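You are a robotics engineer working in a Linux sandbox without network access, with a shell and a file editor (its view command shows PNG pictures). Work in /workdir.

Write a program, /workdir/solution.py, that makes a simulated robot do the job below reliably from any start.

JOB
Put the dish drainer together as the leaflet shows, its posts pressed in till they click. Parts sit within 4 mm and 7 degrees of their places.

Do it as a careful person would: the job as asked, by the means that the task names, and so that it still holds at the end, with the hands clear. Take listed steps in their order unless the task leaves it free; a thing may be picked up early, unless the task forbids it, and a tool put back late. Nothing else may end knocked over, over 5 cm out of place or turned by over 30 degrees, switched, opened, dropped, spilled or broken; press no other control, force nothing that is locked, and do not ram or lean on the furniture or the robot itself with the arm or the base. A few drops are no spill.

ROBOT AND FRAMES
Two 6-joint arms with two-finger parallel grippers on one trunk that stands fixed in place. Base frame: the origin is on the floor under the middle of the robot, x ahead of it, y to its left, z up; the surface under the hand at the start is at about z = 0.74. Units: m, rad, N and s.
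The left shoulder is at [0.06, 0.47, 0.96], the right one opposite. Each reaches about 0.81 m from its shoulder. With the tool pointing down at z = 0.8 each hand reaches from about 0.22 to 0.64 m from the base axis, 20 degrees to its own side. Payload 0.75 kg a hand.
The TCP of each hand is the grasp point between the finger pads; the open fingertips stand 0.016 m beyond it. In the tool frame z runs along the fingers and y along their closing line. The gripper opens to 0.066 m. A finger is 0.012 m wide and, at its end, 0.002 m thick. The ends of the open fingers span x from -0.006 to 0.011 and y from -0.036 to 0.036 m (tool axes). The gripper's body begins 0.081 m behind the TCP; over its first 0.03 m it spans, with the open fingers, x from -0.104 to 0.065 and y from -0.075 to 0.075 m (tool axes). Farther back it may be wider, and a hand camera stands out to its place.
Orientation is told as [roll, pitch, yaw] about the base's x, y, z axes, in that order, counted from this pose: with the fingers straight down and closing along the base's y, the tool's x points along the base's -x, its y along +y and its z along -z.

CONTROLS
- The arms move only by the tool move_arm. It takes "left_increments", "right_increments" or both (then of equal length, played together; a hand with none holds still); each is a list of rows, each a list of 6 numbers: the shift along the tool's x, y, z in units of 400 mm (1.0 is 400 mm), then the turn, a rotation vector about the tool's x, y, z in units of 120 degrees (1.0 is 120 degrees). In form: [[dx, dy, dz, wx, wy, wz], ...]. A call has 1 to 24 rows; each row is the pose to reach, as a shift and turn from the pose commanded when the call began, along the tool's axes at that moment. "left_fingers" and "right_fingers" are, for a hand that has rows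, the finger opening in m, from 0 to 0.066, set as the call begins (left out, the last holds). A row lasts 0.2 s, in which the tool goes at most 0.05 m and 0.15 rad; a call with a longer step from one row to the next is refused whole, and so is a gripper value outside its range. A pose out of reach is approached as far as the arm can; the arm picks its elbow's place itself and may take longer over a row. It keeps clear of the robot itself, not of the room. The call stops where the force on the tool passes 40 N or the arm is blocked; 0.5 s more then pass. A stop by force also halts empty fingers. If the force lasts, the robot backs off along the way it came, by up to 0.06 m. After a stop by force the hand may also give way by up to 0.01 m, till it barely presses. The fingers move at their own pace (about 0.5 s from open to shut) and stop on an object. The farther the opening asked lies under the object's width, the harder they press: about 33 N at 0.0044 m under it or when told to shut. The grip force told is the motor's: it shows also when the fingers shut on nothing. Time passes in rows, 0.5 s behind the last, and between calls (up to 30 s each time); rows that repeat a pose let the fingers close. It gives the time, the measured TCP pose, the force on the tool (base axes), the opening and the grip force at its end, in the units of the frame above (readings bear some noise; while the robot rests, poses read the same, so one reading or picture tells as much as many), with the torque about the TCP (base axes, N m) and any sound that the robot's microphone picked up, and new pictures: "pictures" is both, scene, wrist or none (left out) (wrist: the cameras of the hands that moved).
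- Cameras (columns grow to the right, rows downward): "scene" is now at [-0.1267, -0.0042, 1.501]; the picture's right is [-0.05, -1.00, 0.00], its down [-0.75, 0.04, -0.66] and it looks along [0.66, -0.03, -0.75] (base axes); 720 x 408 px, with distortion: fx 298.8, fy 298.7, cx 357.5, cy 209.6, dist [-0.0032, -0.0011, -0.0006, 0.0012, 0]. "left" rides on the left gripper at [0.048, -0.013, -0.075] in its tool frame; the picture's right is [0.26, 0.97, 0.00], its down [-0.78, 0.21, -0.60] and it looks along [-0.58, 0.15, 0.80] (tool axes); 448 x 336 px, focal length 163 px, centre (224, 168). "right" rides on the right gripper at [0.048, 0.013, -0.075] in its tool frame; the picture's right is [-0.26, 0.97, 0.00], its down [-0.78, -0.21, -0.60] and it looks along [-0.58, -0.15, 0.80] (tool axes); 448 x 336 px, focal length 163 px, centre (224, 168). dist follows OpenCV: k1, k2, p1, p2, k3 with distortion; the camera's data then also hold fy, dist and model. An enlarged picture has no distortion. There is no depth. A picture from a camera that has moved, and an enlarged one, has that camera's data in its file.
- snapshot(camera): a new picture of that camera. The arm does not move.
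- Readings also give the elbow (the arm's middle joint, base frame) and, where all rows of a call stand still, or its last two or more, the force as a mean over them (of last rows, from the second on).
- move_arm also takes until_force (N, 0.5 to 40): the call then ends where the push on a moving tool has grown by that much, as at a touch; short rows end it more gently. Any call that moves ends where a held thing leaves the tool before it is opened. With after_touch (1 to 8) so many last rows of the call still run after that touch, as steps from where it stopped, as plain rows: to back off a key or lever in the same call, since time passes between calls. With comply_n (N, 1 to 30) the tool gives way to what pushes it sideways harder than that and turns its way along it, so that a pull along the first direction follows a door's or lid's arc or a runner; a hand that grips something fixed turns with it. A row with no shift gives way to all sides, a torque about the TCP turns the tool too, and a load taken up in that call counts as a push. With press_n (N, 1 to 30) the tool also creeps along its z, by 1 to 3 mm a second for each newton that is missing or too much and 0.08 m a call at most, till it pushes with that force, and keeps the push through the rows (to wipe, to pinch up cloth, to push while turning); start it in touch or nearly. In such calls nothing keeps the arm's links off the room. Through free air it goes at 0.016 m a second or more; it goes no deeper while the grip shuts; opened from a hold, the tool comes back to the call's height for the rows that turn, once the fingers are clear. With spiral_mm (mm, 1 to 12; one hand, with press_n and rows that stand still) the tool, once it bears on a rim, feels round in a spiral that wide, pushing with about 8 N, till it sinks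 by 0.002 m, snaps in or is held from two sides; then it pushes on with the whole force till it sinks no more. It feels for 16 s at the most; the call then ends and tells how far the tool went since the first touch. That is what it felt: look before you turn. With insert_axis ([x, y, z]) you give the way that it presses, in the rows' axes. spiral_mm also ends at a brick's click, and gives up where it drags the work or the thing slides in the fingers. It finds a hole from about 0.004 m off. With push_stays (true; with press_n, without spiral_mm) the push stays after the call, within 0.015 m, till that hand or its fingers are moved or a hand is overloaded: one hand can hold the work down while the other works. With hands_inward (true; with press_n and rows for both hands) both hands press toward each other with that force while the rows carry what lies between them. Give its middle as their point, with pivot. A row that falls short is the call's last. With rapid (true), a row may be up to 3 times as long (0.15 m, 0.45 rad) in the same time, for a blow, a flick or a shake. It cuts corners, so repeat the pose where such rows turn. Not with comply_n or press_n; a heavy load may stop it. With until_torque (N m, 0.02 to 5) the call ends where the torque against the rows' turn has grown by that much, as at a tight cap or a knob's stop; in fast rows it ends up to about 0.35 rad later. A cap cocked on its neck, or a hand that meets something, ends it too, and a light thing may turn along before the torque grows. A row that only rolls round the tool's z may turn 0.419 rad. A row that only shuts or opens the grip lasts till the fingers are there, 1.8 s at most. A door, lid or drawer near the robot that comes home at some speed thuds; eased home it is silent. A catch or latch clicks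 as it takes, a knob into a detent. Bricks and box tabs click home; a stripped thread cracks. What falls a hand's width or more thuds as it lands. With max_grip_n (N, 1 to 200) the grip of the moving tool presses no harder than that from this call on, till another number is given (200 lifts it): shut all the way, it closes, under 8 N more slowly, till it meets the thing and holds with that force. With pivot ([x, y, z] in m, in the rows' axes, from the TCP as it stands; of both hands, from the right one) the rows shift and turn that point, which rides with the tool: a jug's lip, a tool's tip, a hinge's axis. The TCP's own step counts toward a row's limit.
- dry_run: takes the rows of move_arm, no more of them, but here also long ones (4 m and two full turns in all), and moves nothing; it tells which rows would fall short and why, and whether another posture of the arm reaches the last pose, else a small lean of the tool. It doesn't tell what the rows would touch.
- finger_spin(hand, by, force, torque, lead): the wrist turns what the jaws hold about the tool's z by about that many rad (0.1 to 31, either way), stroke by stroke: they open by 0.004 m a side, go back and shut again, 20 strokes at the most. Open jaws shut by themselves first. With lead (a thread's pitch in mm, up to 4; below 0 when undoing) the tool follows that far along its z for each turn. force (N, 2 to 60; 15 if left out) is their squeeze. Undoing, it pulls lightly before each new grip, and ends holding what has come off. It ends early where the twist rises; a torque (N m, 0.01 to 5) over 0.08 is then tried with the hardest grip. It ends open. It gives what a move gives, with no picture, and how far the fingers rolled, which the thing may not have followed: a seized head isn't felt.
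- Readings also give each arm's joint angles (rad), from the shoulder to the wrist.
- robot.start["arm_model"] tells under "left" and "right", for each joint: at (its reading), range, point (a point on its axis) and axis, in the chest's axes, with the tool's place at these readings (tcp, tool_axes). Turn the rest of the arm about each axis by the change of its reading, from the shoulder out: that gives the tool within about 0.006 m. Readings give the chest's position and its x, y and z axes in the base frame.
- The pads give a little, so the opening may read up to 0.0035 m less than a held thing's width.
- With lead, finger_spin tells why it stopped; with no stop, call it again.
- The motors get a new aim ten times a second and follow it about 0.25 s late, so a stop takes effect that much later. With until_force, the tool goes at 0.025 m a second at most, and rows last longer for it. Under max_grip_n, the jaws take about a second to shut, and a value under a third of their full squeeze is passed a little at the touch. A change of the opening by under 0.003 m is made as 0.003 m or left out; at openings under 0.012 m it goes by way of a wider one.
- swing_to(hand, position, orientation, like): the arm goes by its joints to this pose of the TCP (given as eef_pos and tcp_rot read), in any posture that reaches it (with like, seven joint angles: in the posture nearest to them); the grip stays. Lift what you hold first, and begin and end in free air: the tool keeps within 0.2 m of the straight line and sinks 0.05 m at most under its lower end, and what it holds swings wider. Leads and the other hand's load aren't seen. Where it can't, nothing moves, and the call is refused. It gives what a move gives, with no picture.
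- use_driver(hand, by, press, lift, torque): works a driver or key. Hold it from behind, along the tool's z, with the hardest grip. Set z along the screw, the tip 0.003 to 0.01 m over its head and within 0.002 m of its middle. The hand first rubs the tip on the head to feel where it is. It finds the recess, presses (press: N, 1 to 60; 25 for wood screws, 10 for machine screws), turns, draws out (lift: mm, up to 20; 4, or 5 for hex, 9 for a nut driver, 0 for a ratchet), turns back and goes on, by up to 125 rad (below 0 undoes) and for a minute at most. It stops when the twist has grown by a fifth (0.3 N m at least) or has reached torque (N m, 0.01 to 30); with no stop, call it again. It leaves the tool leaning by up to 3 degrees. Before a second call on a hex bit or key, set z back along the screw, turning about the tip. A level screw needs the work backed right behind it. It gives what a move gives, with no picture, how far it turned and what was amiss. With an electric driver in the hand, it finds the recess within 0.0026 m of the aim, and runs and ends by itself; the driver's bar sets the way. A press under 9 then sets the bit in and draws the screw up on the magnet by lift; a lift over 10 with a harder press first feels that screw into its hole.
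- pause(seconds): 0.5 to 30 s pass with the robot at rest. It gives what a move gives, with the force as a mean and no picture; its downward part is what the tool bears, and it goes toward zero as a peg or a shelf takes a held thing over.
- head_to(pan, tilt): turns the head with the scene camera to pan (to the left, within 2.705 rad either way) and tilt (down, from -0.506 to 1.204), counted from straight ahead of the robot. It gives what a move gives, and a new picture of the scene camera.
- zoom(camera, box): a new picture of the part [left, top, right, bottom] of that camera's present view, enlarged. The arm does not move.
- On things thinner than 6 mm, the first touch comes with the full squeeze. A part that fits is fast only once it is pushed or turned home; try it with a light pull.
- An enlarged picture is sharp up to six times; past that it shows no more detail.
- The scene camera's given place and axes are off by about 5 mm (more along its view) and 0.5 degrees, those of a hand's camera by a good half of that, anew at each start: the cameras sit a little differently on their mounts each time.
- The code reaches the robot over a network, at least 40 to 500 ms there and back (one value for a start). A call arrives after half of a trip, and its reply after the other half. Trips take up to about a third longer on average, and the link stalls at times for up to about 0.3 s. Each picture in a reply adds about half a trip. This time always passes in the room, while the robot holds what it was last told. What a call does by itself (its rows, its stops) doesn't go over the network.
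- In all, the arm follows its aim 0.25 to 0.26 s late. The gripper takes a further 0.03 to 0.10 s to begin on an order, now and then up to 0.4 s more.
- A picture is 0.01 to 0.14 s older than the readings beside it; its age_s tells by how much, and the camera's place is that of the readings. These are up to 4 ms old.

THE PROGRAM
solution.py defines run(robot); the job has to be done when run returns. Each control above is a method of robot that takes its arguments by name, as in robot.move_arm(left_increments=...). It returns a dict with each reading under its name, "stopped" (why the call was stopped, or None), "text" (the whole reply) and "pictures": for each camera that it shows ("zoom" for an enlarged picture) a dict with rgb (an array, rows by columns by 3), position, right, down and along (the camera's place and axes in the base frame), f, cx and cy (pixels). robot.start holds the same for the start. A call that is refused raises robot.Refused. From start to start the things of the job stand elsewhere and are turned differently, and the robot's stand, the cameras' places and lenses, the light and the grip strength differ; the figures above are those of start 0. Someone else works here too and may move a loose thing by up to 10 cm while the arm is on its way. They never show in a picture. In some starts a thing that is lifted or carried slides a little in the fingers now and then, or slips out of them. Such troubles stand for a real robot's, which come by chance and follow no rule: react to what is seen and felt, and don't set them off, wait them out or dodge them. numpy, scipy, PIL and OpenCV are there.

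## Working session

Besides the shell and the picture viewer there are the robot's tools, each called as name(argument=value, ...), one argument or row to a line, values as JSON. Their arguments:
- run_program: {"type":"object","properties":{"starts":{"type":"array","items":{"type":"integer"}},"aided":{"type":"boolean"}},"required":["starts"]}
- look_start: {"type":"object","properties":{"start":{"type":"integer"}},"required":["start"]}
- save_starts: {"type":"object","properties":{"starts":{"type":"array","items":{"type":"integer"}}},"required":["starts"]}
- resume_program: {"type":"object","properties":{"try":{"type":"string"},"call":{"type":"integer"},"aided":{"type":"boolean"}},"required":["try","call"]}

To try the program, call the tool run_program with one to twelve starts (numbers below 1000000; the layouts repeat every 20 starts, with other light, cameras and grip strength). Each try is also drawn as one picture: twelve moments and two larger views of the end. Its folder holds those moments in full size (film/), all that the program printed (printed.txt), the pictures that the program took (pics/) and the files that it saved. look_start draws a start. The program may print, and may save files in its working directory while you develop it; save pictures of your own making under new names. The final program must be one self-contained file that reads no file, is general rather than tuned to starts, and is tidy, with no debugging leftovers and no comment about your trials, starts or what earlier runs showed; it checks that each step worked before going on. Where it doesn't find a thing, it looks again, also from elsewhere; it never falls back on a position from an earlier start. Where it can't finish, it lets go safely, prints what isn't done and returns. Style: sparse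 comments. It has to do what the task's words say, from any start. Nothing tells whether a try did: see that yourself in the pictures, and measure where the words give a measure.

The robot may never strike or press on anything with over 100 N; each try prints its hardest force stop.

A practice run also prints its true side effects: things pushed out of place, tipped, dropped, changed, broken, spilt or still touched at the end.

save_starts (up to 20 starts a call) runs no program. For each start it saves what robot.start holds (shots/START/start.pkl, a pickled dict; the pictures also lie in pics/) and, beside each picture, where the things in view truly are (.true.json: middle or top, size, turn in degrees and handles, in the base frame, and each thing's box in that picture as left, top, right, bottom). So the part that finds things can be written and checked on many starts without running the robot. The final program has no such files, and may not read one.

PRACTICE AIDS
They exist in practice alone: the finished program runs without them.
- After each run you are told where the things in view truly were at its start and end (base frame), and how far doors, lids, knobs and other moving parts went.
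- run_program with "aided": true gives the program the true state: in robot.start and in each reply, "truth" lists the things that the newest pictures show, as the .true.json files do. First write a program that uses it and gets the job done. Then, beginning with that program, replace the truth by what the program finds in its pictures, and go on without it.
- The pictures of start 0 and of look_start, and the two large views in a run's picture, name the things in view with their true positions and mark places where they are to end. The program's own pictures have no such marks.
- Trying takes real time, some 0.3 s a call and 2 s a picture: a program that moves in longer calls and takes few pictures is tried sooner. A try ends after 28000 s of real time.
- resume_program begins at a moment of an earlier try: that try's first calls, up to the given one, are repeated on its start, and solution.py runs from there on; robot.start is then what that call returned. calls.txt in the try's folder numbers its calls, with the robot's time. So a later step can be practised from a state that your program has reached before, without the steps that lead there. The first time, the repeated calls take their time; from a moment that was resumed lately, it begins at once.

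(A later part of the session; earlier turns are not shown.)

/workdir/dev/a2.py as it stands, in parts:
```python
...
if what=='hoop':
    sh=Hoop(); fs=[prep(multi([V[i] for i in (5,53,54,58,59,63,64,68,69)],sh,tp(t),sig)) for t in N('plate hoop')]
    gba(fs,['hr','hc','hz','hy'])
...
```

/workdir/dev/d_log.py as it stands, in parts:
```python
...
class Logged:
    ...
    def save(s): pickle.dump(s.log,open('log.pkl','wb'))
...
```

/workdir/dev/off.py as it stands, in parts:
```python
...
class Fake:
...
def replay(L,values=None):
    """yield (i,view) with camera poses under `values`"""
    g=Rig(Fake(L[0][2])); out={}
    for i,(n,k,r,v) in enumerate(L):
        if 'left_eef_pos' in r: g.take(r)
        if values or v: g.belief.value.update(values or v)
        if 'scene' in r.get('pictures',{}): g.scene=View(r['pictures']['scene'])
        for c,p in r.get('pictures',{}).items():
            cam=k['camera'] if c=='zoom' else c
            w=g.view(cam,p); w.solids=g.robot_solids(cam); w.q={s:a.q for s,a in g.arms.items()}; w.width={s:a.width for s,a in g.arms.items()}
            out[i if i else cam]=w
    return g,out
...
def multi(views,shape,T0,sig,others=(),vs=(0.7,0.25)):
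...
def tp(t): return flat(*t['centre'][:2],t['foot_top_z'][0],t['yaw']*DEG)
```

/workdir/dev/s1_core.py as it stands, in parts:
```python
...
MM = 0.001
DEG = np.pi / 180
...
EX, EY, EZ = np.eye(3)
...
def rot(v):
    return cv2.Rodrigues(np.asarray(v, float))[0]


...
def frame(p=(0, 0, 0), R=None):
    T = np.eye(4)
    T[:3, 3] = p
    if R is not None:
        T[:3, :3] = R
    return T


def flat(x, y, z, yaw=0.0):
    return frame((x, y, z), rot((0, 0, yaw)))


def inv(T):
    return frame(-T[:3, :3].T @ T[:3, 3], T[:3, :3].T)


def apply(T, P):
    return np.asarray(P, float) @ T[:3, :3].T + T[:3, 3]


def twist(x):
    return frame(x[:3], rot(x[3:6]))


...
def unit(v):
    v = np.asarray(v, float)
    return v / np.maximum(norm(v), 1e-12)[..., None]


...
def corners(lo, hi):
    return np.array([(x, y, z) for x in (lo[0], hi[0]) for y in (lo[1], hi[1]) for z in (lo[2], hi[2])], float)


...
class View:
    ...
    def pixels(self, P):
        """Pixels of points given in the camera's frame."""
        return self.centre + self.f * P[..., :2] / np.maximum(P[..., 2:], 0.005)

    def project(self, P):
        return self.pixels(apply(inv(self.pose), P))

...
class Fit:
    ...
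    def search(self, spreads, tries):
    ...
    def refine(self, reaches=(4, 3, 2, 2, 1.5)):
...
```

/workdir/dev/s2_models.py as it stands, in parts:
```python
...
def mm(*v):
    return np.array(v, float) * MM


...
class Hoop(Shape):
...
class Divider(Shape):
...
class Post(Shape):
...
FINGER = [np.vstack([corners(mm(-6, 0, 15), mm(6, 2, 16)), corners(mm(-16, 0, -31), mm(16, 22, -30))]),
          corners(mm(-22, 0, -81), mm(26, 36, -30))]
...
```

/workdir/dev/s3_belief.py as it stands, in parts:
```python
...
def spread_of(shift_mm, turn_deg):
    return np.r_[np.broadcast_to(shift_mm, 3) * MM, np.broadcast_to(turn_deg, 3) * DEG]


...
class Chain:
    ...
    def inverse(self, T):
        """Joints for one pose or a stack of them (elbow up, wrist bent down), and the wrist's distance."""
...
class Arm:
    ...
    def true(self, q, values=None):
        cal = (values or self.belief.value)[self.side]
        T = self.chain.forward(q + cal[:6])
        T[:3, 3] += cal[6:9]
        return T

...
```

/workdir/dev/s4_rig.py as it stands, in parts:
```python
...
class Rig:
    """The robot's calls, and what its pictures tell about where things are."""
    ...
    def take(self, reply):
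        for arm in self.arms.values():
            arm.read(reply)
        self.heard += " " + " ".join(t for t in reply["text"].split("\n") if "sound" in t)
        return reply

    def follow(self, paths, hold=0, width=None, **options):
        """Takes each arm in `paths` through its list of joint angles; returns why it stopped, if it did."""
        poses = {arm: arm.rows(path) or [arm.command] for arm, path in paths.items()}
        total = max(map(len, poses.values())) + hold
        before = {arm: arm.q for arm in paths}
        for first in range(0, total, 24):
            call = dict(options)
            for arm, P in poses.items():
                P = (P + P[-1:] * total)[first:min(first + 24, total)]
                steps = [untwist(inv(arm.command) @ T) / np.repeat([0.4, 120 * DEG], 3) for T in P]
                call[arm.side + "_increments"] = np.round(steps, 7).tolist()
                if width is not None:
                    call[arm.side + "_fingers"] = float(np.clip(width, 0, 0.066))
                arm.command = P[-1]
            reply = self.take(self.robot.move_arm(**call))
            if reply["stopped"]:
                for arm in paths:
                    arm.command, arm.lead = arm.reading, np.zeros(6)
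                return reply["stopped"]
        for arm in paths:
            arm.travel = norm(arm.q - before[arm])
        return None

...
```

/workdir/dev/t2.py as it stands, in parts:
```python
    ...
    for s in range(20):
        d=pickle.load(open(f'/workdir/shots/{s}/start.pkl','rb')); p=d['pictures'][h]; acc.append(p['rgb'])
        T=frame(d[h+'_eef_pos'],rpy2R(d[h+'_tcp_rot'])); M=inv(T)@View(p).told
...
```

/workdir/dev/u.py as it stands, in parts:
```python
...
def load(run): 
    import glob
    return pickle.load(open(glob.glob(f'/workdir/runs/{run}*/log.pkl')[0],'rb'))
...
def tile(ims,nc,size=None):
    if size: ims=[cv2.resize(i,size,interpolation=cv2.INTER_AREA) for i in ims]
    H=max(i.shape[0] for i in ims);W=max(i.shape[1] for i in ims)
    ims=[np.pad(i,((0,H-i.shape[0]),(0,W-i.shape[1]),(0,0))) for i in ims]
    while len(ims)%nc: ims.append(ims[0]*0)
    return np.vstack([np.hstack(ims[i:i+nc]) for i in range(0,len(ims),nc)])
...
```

View /workdir/pics/a.png

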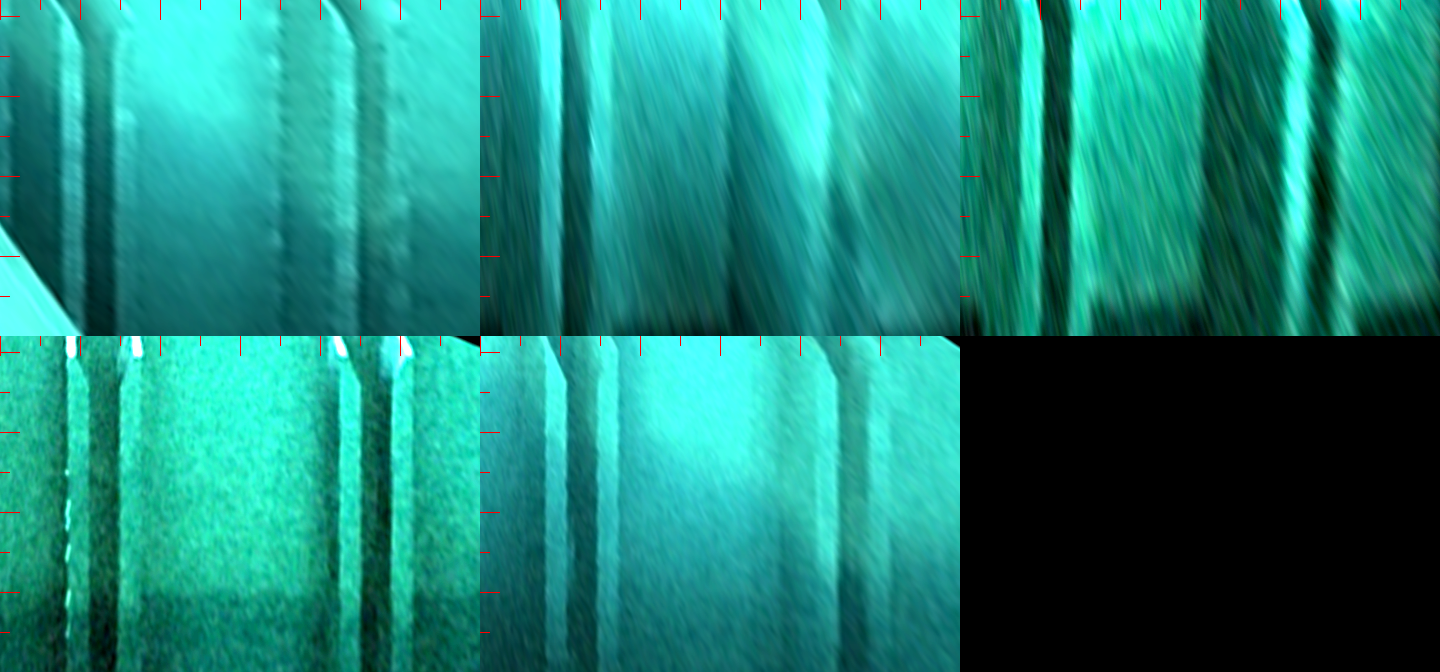

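View /workdir/pics/div.png

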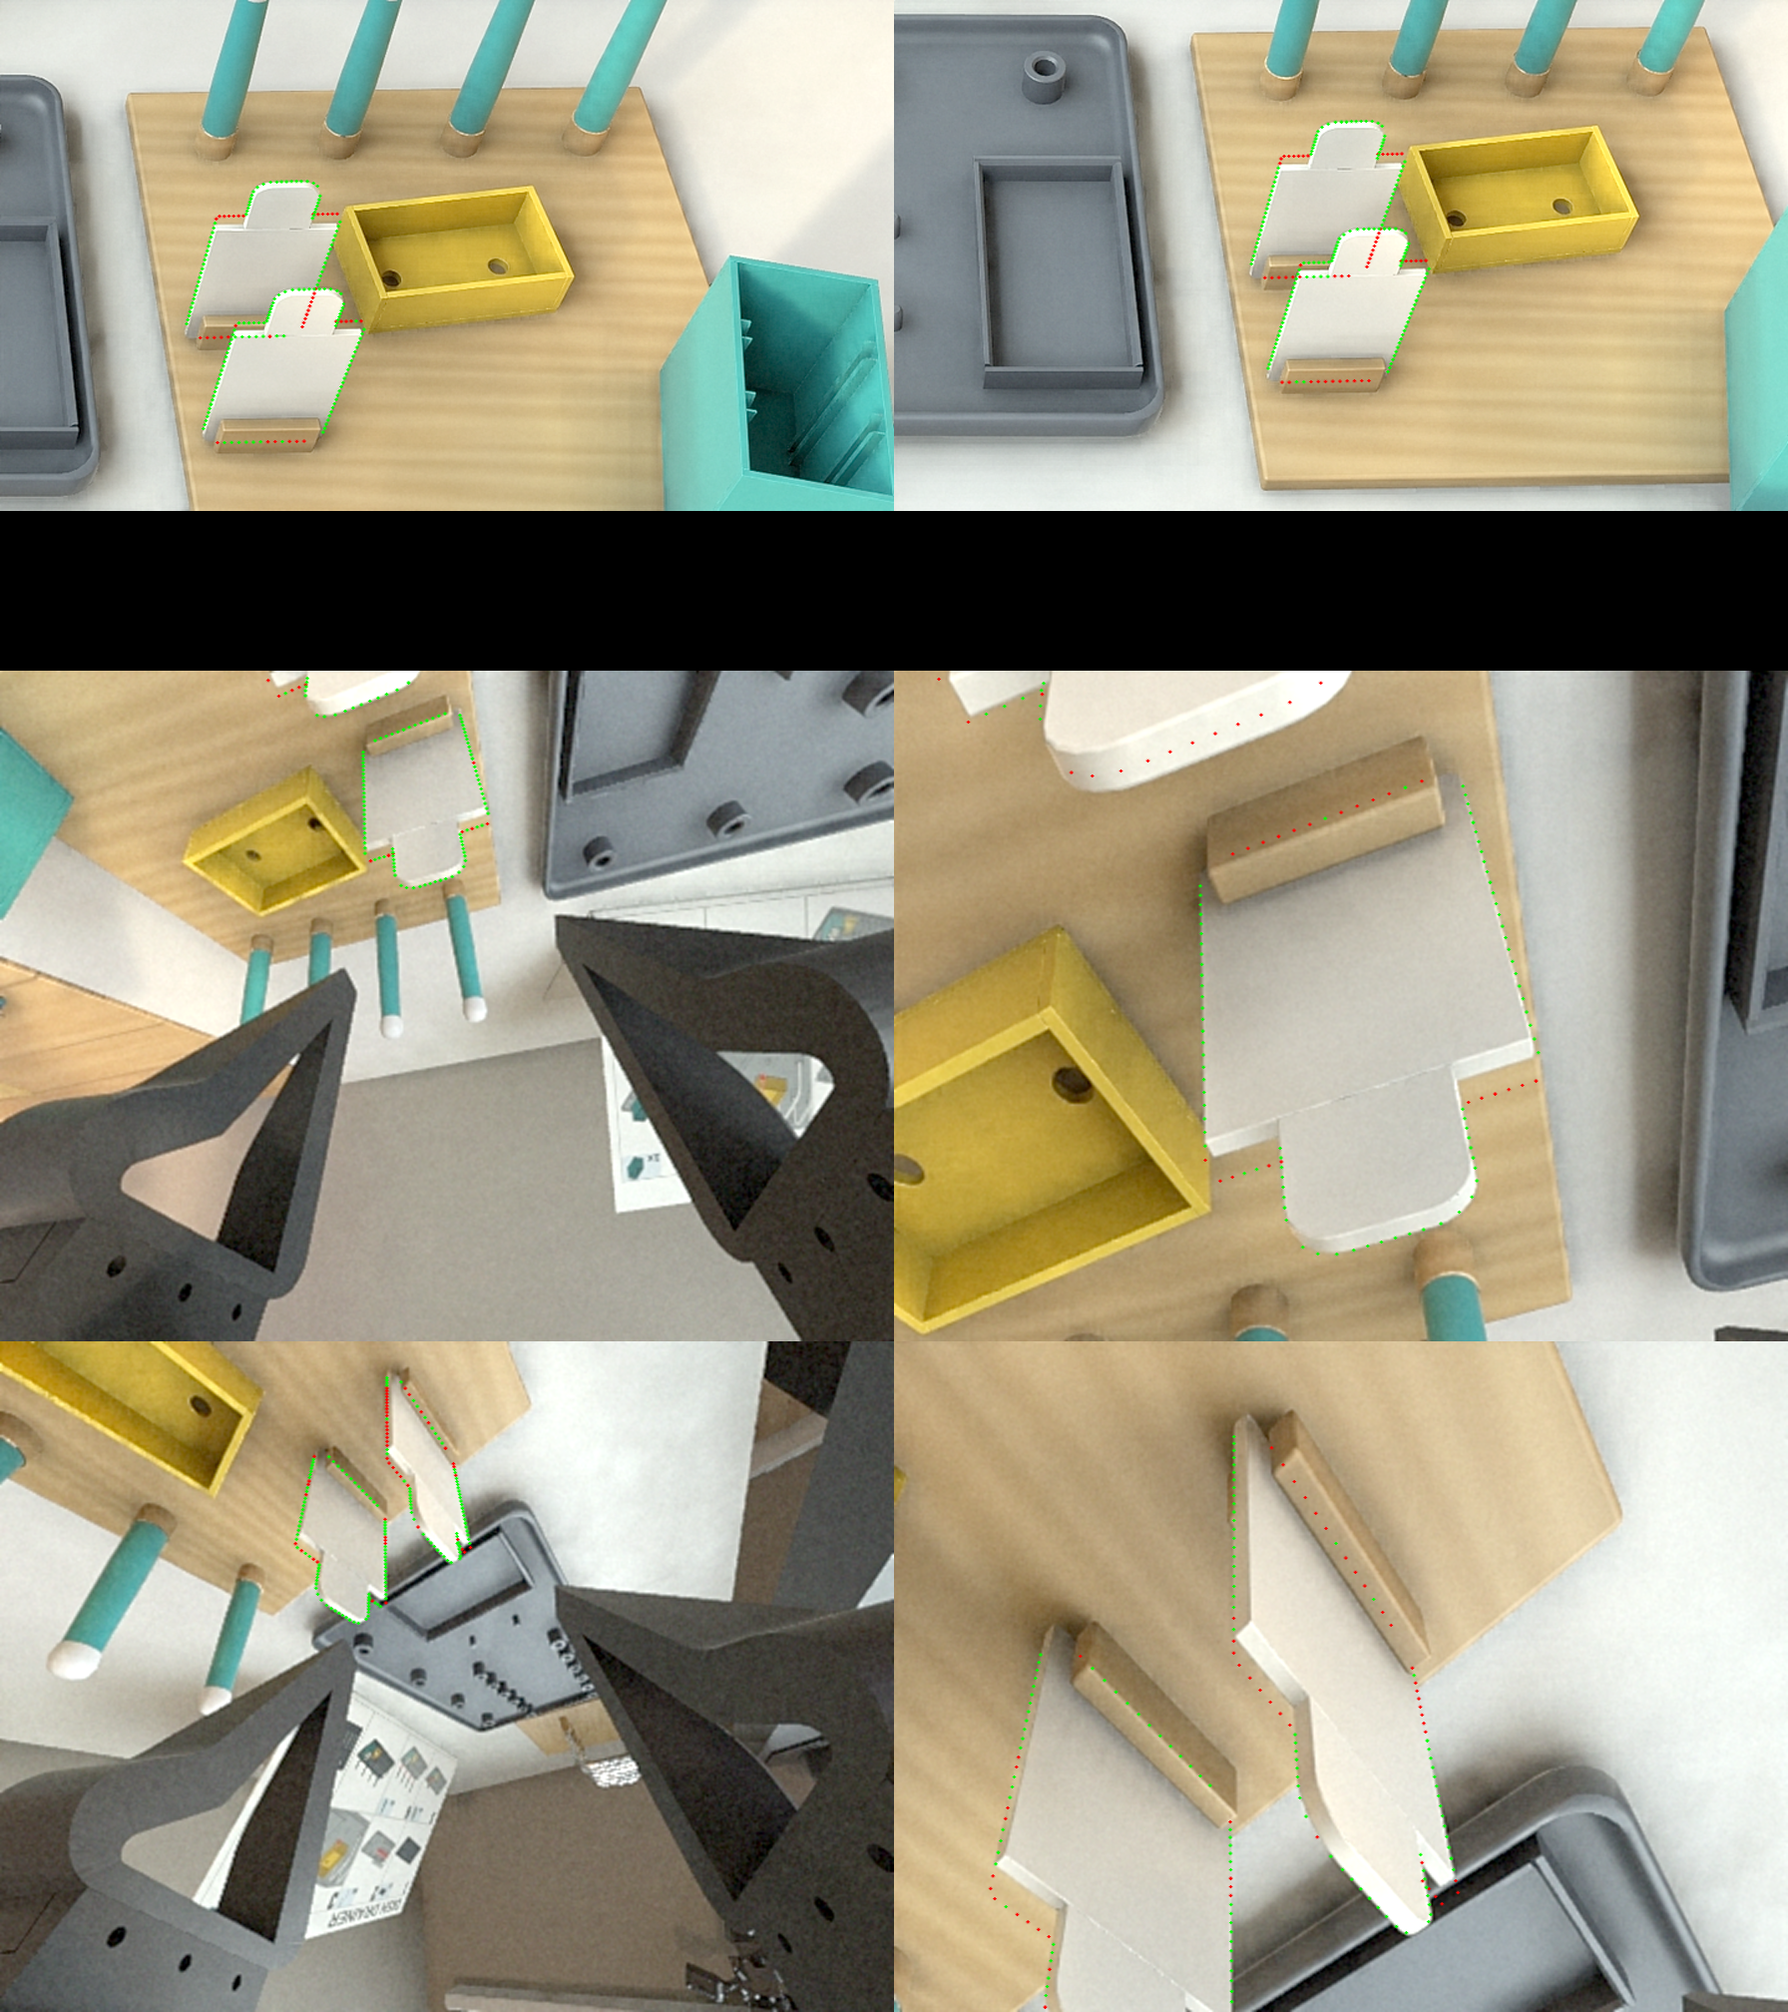

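```bash
cd /workdir/dev; sed -i "s/vs=80\./vs=74./; s/vr=6\./vr=7./; s/dt=2.7/dt=3./; s/dr=4.5/dr=4.85/; s/ct=3\./ct=2.9/; s/p0=7\./p0=7.2/; s/p1=6\./p1=6.3/; s/hc=16\./hc=16.7/" s2_models.py; python a2.py div; cat > a4.py <<'E'
from off import *
L=load('007')
g,V=replay(L,L[-1][3])
tr=L[3][2]['truth']
N=lambda n:[t for t in tr if n in t['name']]
def rect(v,T,o,u,w,W,H,s=6):
    A,B=np.meshgrid(np.arange(0,W,1/s),np.arange(0,H,1/s))
    P=(np.array(o)+A[...,None]*np.array(u)+B[...,None]*np.array(w))*MM
    im=cv2.remap(v.rgb,v.pixels(apply(T,P)).astype(np.float32),None,cv2.INTER_CUBIC).astype(float); im=(255*(im/np.percentile(im,99)).clip(0,1)).astype(np.uint8)
    for a in range(0,W,5): im[:8 if a%10 else 16,a*s]=(255,0,0)
    for a in range(0,H,5): im[a*s,:8 if a%10 else 16]=(255,0,0)
    return im
ims=[]
for i,k in ((8,1),(141,0),(146,1)):
    f=multi([V[i]],Divider(),tp(N('divider')[k]),spread_of((1.5,1.5,.3),(1,1,1)),vs=(.4,.15)); f.search([4,2],4000).refine(); print(i,f.support)
    ims.append(rect(V[i],f.sights[0].place(f.x),(-30,-1.5,105),(1,0,0),(0,0,-1),60,115))
for i,k in ((9,1),(151,1)):
    f=multi([V[i]],Post(),tp(N('glass')[k]),spread_of((1.5,1.5,.3),(.3,.3,0)),vs=(.4,.15)); f.search([4,2],4000).refine(); print(i,f.support)
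    T=f.sights[0].place(f.x); e=inv(T)[:3,3]; u=unit(np.cross(EZ,e))
    ims.append(rect(V[i],T,-15*u+(0,0,115),u,(0,0,-1),30,125))
f=multi([V[5]],Hoop(),tp(N('plate hoop')[0]),spread_of((1.5,1.5,.3),(1,1,1)),vs=(.4,.15)); f.search([4,2],4000).refine(); print(i,f.support)
save('a',tile(ims,5)[:, :])
E
python a4.py
```

```text
8 0.8441512268736118
141 0.918272474465354
146 0.7507682205112605
9 0.8141753721250943
151 0.38805747921840167
151 0.5625098056359801Traceback (most recent call last):
  File "/workdir/dev/a2.py", line 19, in <module>
    gba(fs,['vw','vs','vt','vr','vh','vb'])
    ~~~^^^^^^^^^^^^^^^^^^^^^^^^^^^^^^^^^^^^
  File "/workdir/dev/off.py", line 33, in gba
    B[:,j]=((s.view.pixels(apply(T,E[idx,:3]))-s.uv)*s.normal).sum(1)/1e-4
                                   ~^^^^^^^^
IndexError: index 103 is out of bounds for axis 0 with size 103
```

View /workdir/pics/a.png

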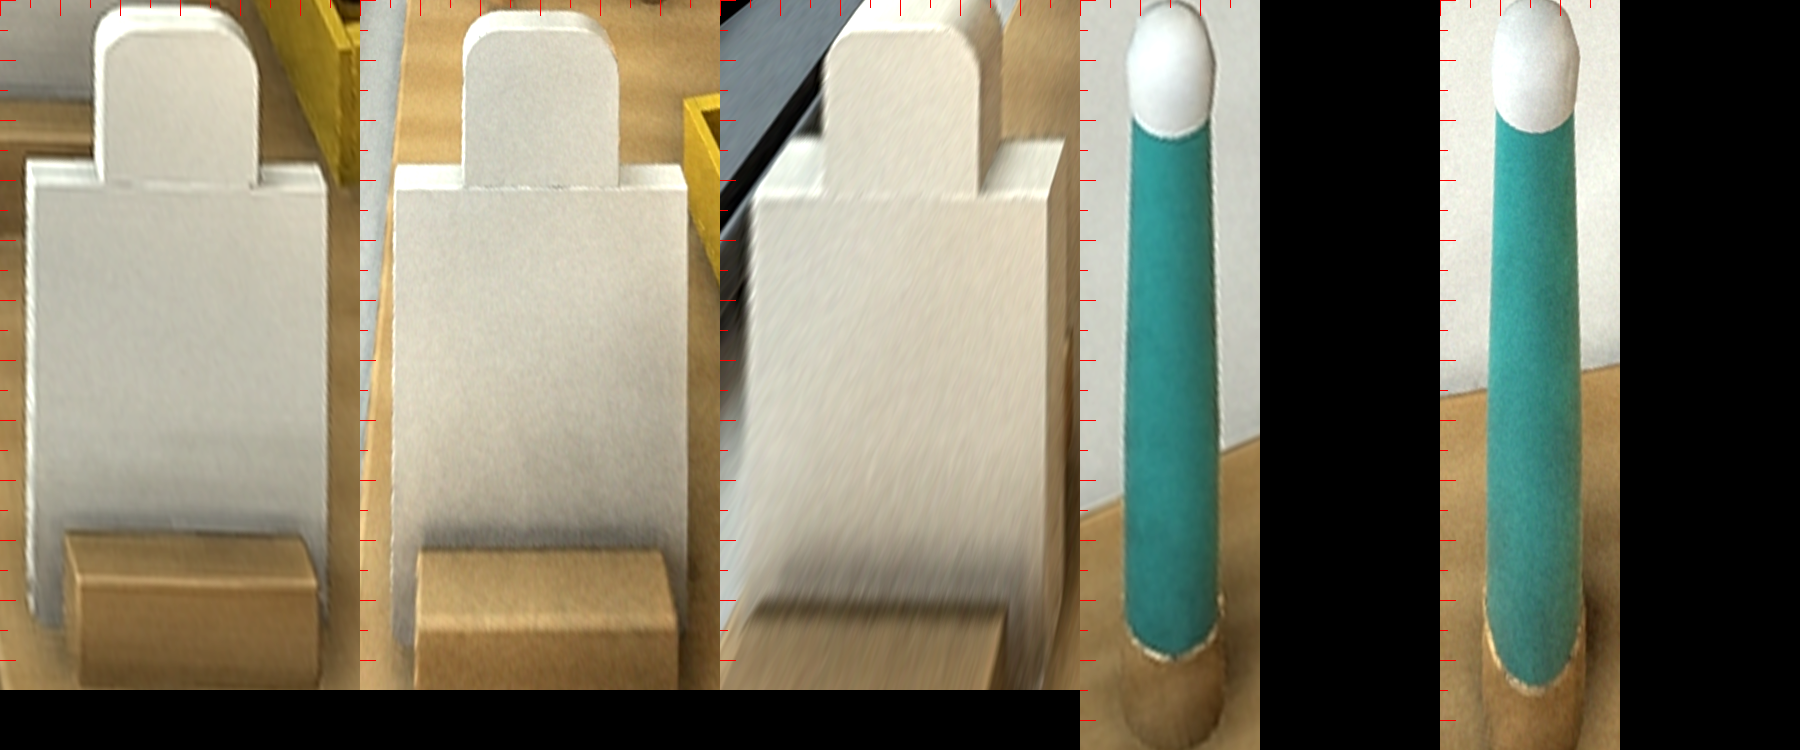

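```bash
cd /workdir/dev; cat > a5.py <<'E'
from off import *
L=load('007')
g=Rig(Fake(L[0][2]))
np.set_printoptions(precision=1,suppress=True,linewidth=200,formatter={'float':lambda x:'%6.1f'%x})
for i,(n,k,r,v) in enumerate(L[:113]):
    q0={s:a.q for s,a in g.arms.items()}
    if 'left_eef_pos' in r: g.take(r)
    if n=='move_arm':
        for s,a in g.arms.items():
            if s+'_increments' in k:
                c0=a.chain.inverse(a.command)[0]
                a.command=a.command@twist(np.array(k[s+'_increments'][-1])*np.repeat([.4,120*DEG],3))
                c=a.chain.inverse(a.command)[0]
                if 82<=i<113: print(i,len(k[s+'_increments']),'dc',(c-c0)*1e3,'dq',(a.q-q0[s])*1e3,'lead',(c-a.q)*1e3)
E
python a5.py
```

```text
82 3 dc [   7.2 -137.6   74.2  180.0  273.9 -104.5] dq [  10.9 -109.9   77.6  172.2  256.2 -107.2] lead [   0.5  -23.9    0.2    0.7    8.7    0.8]
83 2 dc [  -5.8   90.6   29.4  -16.0 -100.4   29.1] dq [  -3.0   52.8   23.6  -10.7  -85.8   22.1] lead [  -2.3   13.9    6.0   -4.6   -5.9    7.8]
84 1 dc [  -0.7    9.0    2.7   -0.2   17.5    1.3] dq [   0.3   12.2   -0.3   -7.7    8.6    7.6] lead [  -3.3   10.8    9.1    2.9    3.0    1.6]
85 1 dc [  -0.0  -37.3    1.7    5.6  -15.2   -7.5] dq [   0.0    1.0    0.9    0.7    0.7   -1.1] lead [  -3.3  -27.6    9.8    7.8  -12.9   -4.8]
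86 1 dc [   0.0   -0.1    0.9    3.8   -3.6   -3.0] dq [  -0.1   -1.0    0.6    6.6  -13.8   -4.1] lead [  -3.2  -26.7   10.2    5.1   -2.7   -3.8]
87 4 dc [   0.0   65.9   16.7  -14.3  -42.1   20.7] dq [  -1.9   27.5   18.2   -6.2  -38.6   11.6] lead [  -1.3   11.7    8.7   -3.0   -6.2    5.3]
88 3 dc [ -59.6    9.4 -236.3   35.7  222.2 -117.1] dq [ -56.4    8.5 -207.4   27.1  206.3 -106.3] lead [  -4.5   12.5  -20.2    5.5    9.7   -5.4]
89 2 dc [  -1.5   47.1   58.4  -15.7 -112.6   27.7] dq [  -6.3   43.7   41.6   -7.6 -102.0   19.2] lead [   0.4   15.9   -3.4   -2.6   -0.8    3.1]
90 1 dc [   5.0    3.1  -27.5    5.9   16.5  -11.0] dq [   1.1    5.1  -14.3    3.3    5.5   -4.6] lead [   4.2   13.9  -16.7   -0.0   10.2   -3.3]
91 1 dc [   2.0  -19.0   18.8   -5.3   -0.2    8.9] dq [   4.9    1.0    1.4   -4.7    3.8    5.1] lead [   1.4   -6.2    0.6   -0.6    6.2    0.5]
92 1 dc [  -6.7  -21.6    1.4    8.3  -11.6   -8.9] dq [  -0.6    0.8   -1.4    4.2    2.0   -1.6] lead [  -4.7  -28.6    3.4    3.5   -7.4   -6.9]
93 4 dc [  -0.0   67.6   17.7  -12.4  -48.7   18.0] dq [  -3.4   34.0    5.2   -1.9  -44.1    0.6] lead [  -1.3    5.0   15.9   -7.0  -12.0   10.5]
94 3 dc [   7.9 -205.6  100.8   13.7   85.6  -22.2] dq [   1.8 -177.0  124.8    1.3   60.0  -11.8] lead [   4.8  -23.6   -8.0    5.4   13.5    0.1]
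95 2 dc [   1.0   87.3   30.6  -19.2 -114.4   35.3] dq [   0.6   46.3   32.3  -11.8 -103.4   30.5] lead [   5.2   17.3   -9.7   -2.0    2.6    4.9]
96 1 dc [  -0.0    9.8  -15.8   11.3   22.9  -11.1] dq [   1.2    8.3   -0.5    7.9   10.1    0.2] lead [   4.0   18.9  -24.9    1.5   15.4   -6.5]
97 1 dc [  -0.4    1.3   -2.8   -8.8    0.3   -3.7] dq [   0.3    2.7   -6.3   -4.5    4.2   -5.0] lead [   3.3   17.5  -21.5   -2.8   11.5   -5.2]
98 1 dc [  -4.3   -4.0   15.9    0.0  -13.8    0.0] dq [   0.6    0.8    0.0   -2.8   -2.7    0.1] lead [  -1.5   12.7   -5.6    0.0    0.4   -5.3]
99 5 dc [  -1.2   34.5   18.0   -5.2  -46.4   20.6] dq [  -1.3   34.6    5.9   -3.4  -42.3   11.7] lead [  -1.4   12.6    6.5   -1.8   -3.7    3.6]
100 3 dc [  12.9 -267.4  195.2    8.5   52.9  -11.9] dq [   6.4 -227.1  188.2   -0.1   52.7   -6.1] lead [   5.1  -27.7   13.5    6.8   -3.5   -2.3]
101 3 dc [   0.6   96.9   53.8  -17.0 -123.9   33.3] dq [   2.8   57.9   50.0   -9.2 -107.4   25.9] lead [   2.9   11.4   17.2   -1.0  -20.0    5.1]
102 1 dc [  -7.7  -11.2    4.2    7.6  -11.3    0.8] dq [  -3.0    0.4   12.2    6.2  -20.7    1.4] lead [  -1.8   -0.3    9.2    0.4  -10.6    4.4]
103 1 dc [   7.7  -17.9  -32.6   -6.8   17.6   -2.6] dq [   3.3    0.1  -17.8    0.2    7.0   -2.3] lead [   2.6  -18.3   -5.6   -6.6    0.0    4.1]
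104 1 dc [  -7.7  -11.1   28.0   -2.7    1.0    2.6] dq [  -2.8   -2.6   13.4   -6.5    1.9    4.5] lead [  -2.3  -26.8    9.1   -2.8   -0.8    2.2]
105 4 dc [   0.4   73.7   12.5   -7.1  -62.2   12.5] dq [  -0.9   39.7    7.4   -8.7  -52.8   13.9] lead [  -1.1    7.2   14.2   -1.2  -10.2    0.8]
106 4 dc [ -45.3  122.0 -464.4   49.1  325.1 -126.8] dq [ -44.3  122.8 -444.9   46.4  313.7 -126.9] lead [  -2.0    6.5   -5.2    1.5    1.2    0.9]
107 2 dc [   0.7   45.8   70.6  -16.2 -109.3   28.0] dq [  -2.3   43.8   57.4  -10.9 -105.9   23.0] lead [   1.0    8.5    8.0   -3.8   -2.2    5.9]
108 1 dc [   7.2    1.8  -18.8   -0.3   13.3    2.2] dq [   2.7    4.7   -7.3    1.0   10.1    2.7] lead [   5.5    5.6   -3.5   -5.0    1.0    5.4]
109 1 dc [   0.3  -35.2   14.1    0.0   -5.1   -0.2] dq [   1.7   -1.0    4.3   -0.3   -3.2    1.3] lead [   4.1  -28.7    6.3   -4.7   -1.0    4.0]
110 1 dc [  -7.5   -1.9  -12.2    0.0    4.2   -5.0] dq [  -1.6    0.4   -0.2   -1.6   -1.7   -0.8] lead [  -1.7  -31.1   -5.7   -3.1    4.9   -0.2]
111 4 dc [   0.3   65.5   29.6   -4.2  -49.3   14.2] dq [  -0.5   25.0   13.5   -1.6  -39.9    4.0] lead [  -0.9    9.5   10.5   -5.7   -4.5   10.0]
112 6 dc [ -56.9 -232.8 -183.9  183.8  491.3 -138.8] dq [ -54.7 -206.1 -142.0  175.9  472.1 -123.8] lead [  -3.1  -17.2  -31.4    2.2   14.6   -4.9]
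```

```bash
cd /workdir/dev; cat e3.py; cat > a6.py <<'E'
from off import *
L=load('006')
g=Rig(Fake(L[0][2]))
np.set_printoptions(precision=1,suppress=True,linewidth=200,formatter={'float':lambda x:'%5.1f'%x})
for i,(n,k,r,v) in enumerate(L[:int(sys.argv[2])]):
    q0={s:a.q for s,a in g.arms.items()}
    if 'left_eef_pos' in r: g.take(r)
    if n.startswith('move_arm') or n.startswith('pause'):
        for s,a in g.arms.items():
            if s+'_increments' in k:
                c0=a.chain.inverse(a.command)[0]
                a.command=a.command@twist(np.array(k[s+'_increments'][-1])*np.repeat([.4,120*DEG],3))
                c=a.chain.inverse(a.command)[0]
                if int(sys.argv[1])<=i: print(i,n[9:14],s[0],len(k[s+'_increments']),'dq',(a.q-q0[s])*1e3,'lead',(c-a.q)*1e3)
E
python a6.py 0 50
```

```text
def run(robot):
    x=X(robot)
    try: body(x)
    finally: x.save()
def body(x):
    h='right'
    x.go({'left':([0.33,0.42,1.02],R0)})
    for k in range(3): x.call('pause','p',seconds=0.5)
    p=np.array([0.33,-0.05,0.85])
    x.go({h:(p,R0)},hold=0,tag='m')
    for s in (0.5,0.5,1,2,5): x.call('pause','p',seconds=s)
    for ax in range(3):
        for d in [1.5]*8+[-1.5]*16+[1.5]*8:
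            p=p.copy(); p[ax]+=d*1e-3*(2 if ax==2 else 1)
            x.go({h:(p,R0)},hold=0,tag='s%d'%ax)
        x.call('pause','p',seconds=2)
    p=np.array([0.33,-0.08,0.82])
    x.go({h:(p,R0)},hold=2,tag='m')
    for w in (0.066,0.04,0.02,0.006,0.0):
        x.go({h:(p,R0)},hold=6,tag='f',right_fingers=w,pictures='wrist')
        x.zoom(h,[134,100,314,235])
    for z in list(np.arange(0.77,0.66,-0.01))+[0.68,0.70,0.72,0.74,0.76,0.8]:
        p=p.copy(); p[2]=z
        r=x.go({h:(p,R0)},hold=2,tag='z')
        if r['stopped']: print(r['text'])
1  l 7 dq [-530.6 -383.5 485.5   0.9 -94.3 -530.8] lead [  8.5  -6.6  -2.4  -6.6   0.1   9.5]
5 m r 20 dq [1701.4 570.9 -141.4  15.1 -448.4 1696.7] lead [  2.5  -5.9 -18.0  21.4   5.9  -5.8]
11 s0 r 1 dq [ -0.2   2.1  -1.9   0.3   1.2  -0.3] lead [ -2.1 -11.6  -9.6  20.2   5.1  -8.0]
12 s0 r 1 dq [  0.2   1.9  -4.9  -1.2   4.6   2.7] lead [ -4.9 -10.8  -9.6  21.4   2.6 -13.1]
13 s0 r 1 dq [ -3.0   0.7  -1.6  -0.0   1.0  -2.0] lead [ -4.4  -8.7 -12.8  21.4   3.8 -13.5]
14 s0 r 1 dq [ -2.4   3.2  -3.3  -0.0   0.1  -2.4] lead [ -4.4  -9.1 -14.5  21.4   5.9 -13.5]
15 s0 r 1 dq [ -3.5   0.3  -1.6  -0.1   1.4  -3.5] lead [ -3.4  -6.5 -17.9  21.5   6.7 -12.4]
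16 s0 r 1 dq [ -2.6   3.4  -6.9  -0.1   3.5  -2.5] lead [ -3.3  -7.0 -16.0  21.5   5.5 -12.3]
17 s0 r 1 dq [ -1.7   2.5  -6.0  -0.0   3.5  -1.6] lead [ -4.1  -6.7 -15.0  21.5   4.2 -13.1]
18 s0 r 1 dq [ -2.5   3.9  -7.4  -0.1   3.5  -2.4] lead [ -4.1  -7.7 -12.7  21.6   2.9 -13.1]
19 s0 r 1 dq [ -0.3  -0.1   0.2   0.6  -0.9  -0.5] lead [ -1.3 -10.5  -7.8  21.0   1.5 -10.2]
20 s0 r 1 dq [  0.3   0.2  -0.1   0.0  -0.2   0.3] lead [  0.9 -13.6  -2.6  21.0  -0.5  -8.1]
21 s0 r 1 dq [  1.4   0.9   2.7  -0.6  -2.8   0.5] lead [  2.0 -17.3  -0.4  21.6   0.0  -6.2]
22 s0 r 1 dq [  1.0   0.5   4.6  -0.6  -0.6   1.2] lead [  3.4 -20.7   0.0  22.2  -1.6  -5.0]
23 s0 r 1 dq [  3.6   0.0   3.2   1.3  -1.3   3.1] lead [  2.3 -23.5   1.8  20.9  -2.4  -5.6]
24 s0 r 1 dq [  2.1  -0.2   5.0  -0.2  -2.7   4.1] lead [  2.8 -26.2   1.7  21.1  -1.9  -7.2]
25 s0 r 1 dq [  2.5   1.2   3.0  -0.5   0.3   1.6] lead [  2.7 -30.2   3.6  21.6  -4.3  -6.4]
26 s0 r 1 dq [  2.1  -1.2   5.9   0.1  -4.7   2.0] lead [  3.2 -31.7   2.6  21.5  -1.8  -6.0]
27 s0 r 1 dq [  1.9   0.1   4.5   0.2  -1.1   2.8] lead [  3.8 -34.6   2.8  21.4  -2.8  -6.3]
28 s0 r 1 dq [  1.1  -0.6   6.5   1.8  -4.8  -1.7] lead [  5.2 -36.8   1.1  19.6  -0.1  -2.1]
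29 s0 r 1 dq [  4.4  -0.2   1.8  -1.0  -0.0   4.8] lead [  3.4 -39.4   4.0  20.6  -2.1  -4.4]
30 s0 r 1 dq [  4.5  -0.3   8.7  -1.2  -4.5   4.8] lead [  1.4 -41.7  -0.1  21.8   0.4  -6.8]
31 s0 r 1 dq [  1.0   0.1   1.6  -0.5  -0.9   1.1] lead [  3.0 -44.6   3.0  22.4  -0.8  -5.4]
32 s0 r 1 dq [  1.7   0.2   7.4   2.0  -3.0   0.7] lead [  3.8 -47.5   0.2  20.4   0.2  -3.7]
33 s0 r 1 dq [  3.6  -0.7   2.0   0.2  -1.4   3.5] lead [  2.8 -49.4   2.8  20.2  -0.5  -4.7]
34 s0 r 1 dq [  1.2  -1.7   4.7  -1.1  -1.3   1.6] lead [  4.2 -50.3   2.6  21.3  -1.2  -3.8]
35 s0 r 1 dq [  0.1  -0.6   0.7   0.0  -0.1   0.1] lead [  1.5 -47.1  -2.6  21.3   0.9  -6.4]
36 s0 r 1 dq [  0.0  -0.1  -0.1  -0.0   0.2   0.0] lead [ -1.1 -44.3  -7.1  21.3   2.7  -8.9]
37 s0 r 1 dq [ -0.3  -0.3   0.1  -0.0   0.2  -0.3] lead [ -3.4 -41.4 -11.8  21.3   4.6 -11.1]
38 s0 r 1 dq [ -1.9  -0.6  -0.3   0.6   0.1  -0.1] lead [ -4.0 -38.1 -16.1  20.7   6.5 -13.4]
39 s0 r 1 dq [ -3.3   0.5  -4.2  -0.9   1.1  -3.8] lead [ -3.2 -35.8 -16.6  21.6   7.5 -12.1]
40 s0 r 1 dq [ -3.1  -0.5  -6.4   0.9   5.3  -5.3] lead [ -2.7 -32.6 -14.9  20.6   4.3  -9.2]
41 s0 r 1 dq [ -3.0  -0.7  -7.2  -1.1   3.8  -0.4] lead [ -2.3 -29.1 -12.4  21.7   2.5 -11.3]
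42 s0 r 1 dq [ -1.1  -1.4  -6.0   1.6   1.2  -0.6] lead [ -3.6 -25.0 -11.2  20.0   3.4 -13.1]
44 s1 r 1 dq [ -0.5  -0.9   1.0   1.1  -1.7  -0.9] lead [ -1.5 -21.7 -14.0  21.2   4.7 -11.4]
45 s1 r 1 dq [  0.0   0.5  -7.7   0.2   5.1   0.1] lead [  0.1 -17.9 -13.9  21.0   3.0  -9.7]
46 s1 r 1 dq [ -0.0   0.3  -9.2  -0.1   5.3   0.2] lead [  1.8 -13.9 -12.4  21.0   1.1  -8.1]
47 s1 r 1 dq [  1.2   0.1  -5.0  -0.7   2.1  -0.5] lead [  2.2  -9.8 -15.2  21.7   2.5  -5.9]
48 s1 r 1 dq [  1.8   1.7  -8.2   0.5   2.0   1.7] lead [  1.9  -7.2 -14.9  21.1   4.0  -5.9]
49 s1 r 1 dq [  1.5   3.4  -6.5   1.2   1.4   1.2] lead [  1.9  -6.2 -16.3  19.9   6.1  -5.4]
```

```bash
cd /workdir/dev; cat > a7.py <<'E'
from off import *
import json
ims=[]
for s in range(20):
    st=pickle.load(open(f'/workdir/shots/{s}/start.pkl','rb')); v=View(st['pictures']['scene'])
    X,Y=np.meshgrid(np.arange(.95,.25,-.0025),np.arange(.45,-.45,-.0025),indexing='ij')
    uv=v.project(np.stack([X,Y,0*X+.74],-1)).astype(np.float32)
    im=cv2.remap(v.rgb,uv,None,cv2.INTER_LINEAR).astype(float); im=(255*(im/np.percentile(im,99)).clip(0,1)**.7).astype(np.uint8)
    for x in (.5,.6,.7): im[int((.95-x)/.0025),::6]=(255,0,0)
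    cv2.putText(im,str(s),(5,20),0,.7,(255,255,0),2); ims.append(im)
save('a',tile(ims,5))
E
python a7.py
```

```text
(no output)
```

View /workdir/pics/a.png

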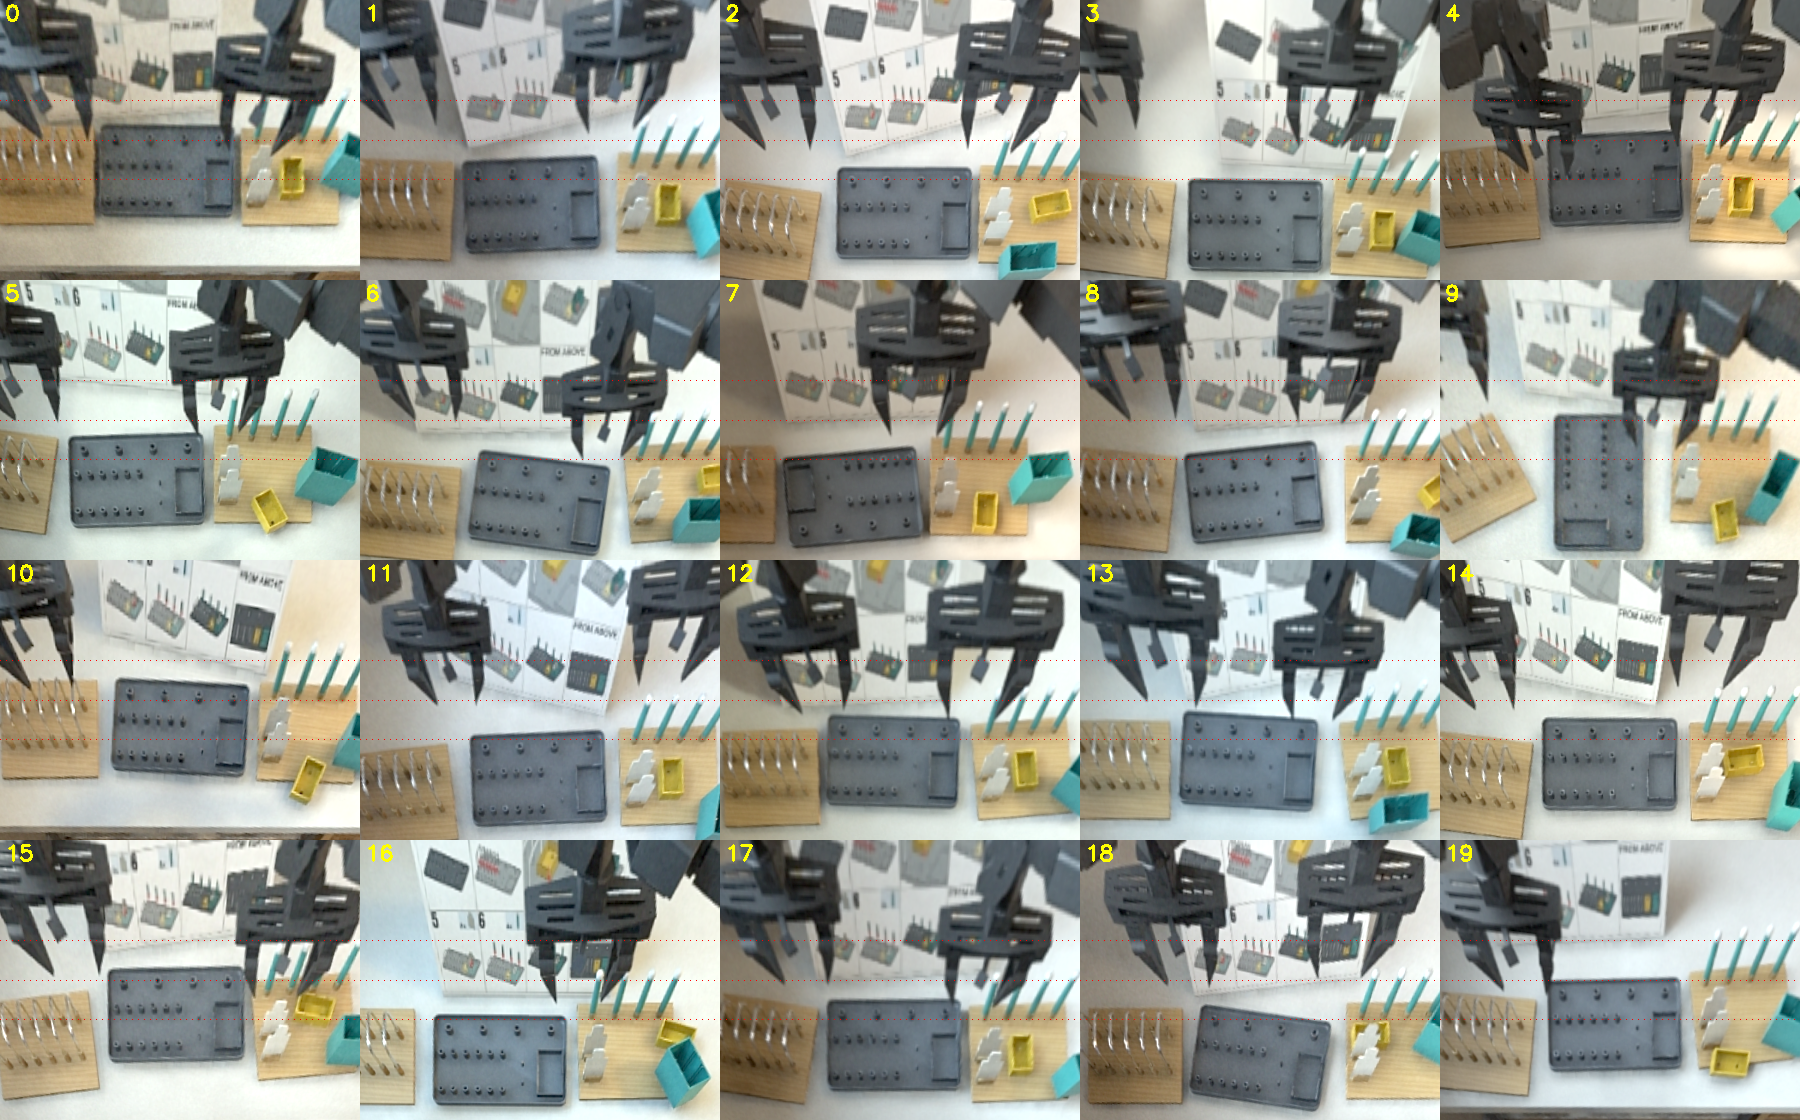

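```bash
cd /workdir/dev; cat > a8.py <<'E'
from off import *
from scipy.optimize import least_squares
L=load('007')
g,V=replay(L,L[-1][3])
v=V[161]
uv=np.array([(15,42),(332,77),(302,310),(23,265)],float)
def T(p): return flat(p[0],p[1],.74,p[2])@frame(R=rot(-p[3]*EX))
def P(p): return np.array([(-p[4]/2,0,p[5]),(p[4]/2,0,p[5]),(p[4]/2,0,0),(-p[4]/2,0,0)])
r=least_squares(lambda p:(v.project(apply(T(p),P(p)))-uv).ravel(),[.6,.1,-1.57,.3,.42,.3]); print(r.x*[1e3,1e3,1/DEG,1/DEG,1e3,1e3],r.fun)
A,B=np.meshgrid(np.arange(-230,230,.5),np.arange(320,-20,-.5))
im=cv2.remap(v.rgb,v.project(apply(T(r.x),np.stack([A,0*A,B],-1)*MM)).astype(np.float32),None,cv2.INTER_CUBIC)
for a in range(-230,230,10): im[:8 if a%50 else 20,(a+230)*2]=(255,0,0)
for a in range(320,-20,-10): im[(320-a)*2,:8 if a%50 else 20]=(255,0,0)
ims=[]
BX=[((-30,-75,-112),(30,75,-81)),((-112,-24,-150),(-30,24,-81)),((38,-22,-95),(66,22,-66)),((-28,-28,-200),(28,28,-112))]
for i in (159,161):
    v=V[i]; a=g.arms['right']; Tt=a.true(v.q['right']); o=cv2.resize(v.rgb,None,fx=2,fy=2,interpolation=cv2.INTER_CUBIC)
    sets=[corners(mm(*lo),mm(*hi)) for lo,hi in BX]+[(F+(0,.033,0))*(1,s,1) for F in FINGER for s in(1,-1)]
    for S in sets:
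        u=(v.project(apply(Tt,S))+.5)*2; h=ConvexHull(u).vertices
        cv2.polylines(o,[u[h].astype(np.int32)],True,(255,0,0),1)
    ims.append(o[40:720,380:980])
save('a',np.hstack([im]+ims))
E
python a8.py
```

```text
[ 634.21  105.51 -101.76   28.13  420.34  301.26] [-0.13 -0.69  1.55  0.9  -1.67 -1.6   0.03  1.38]
```

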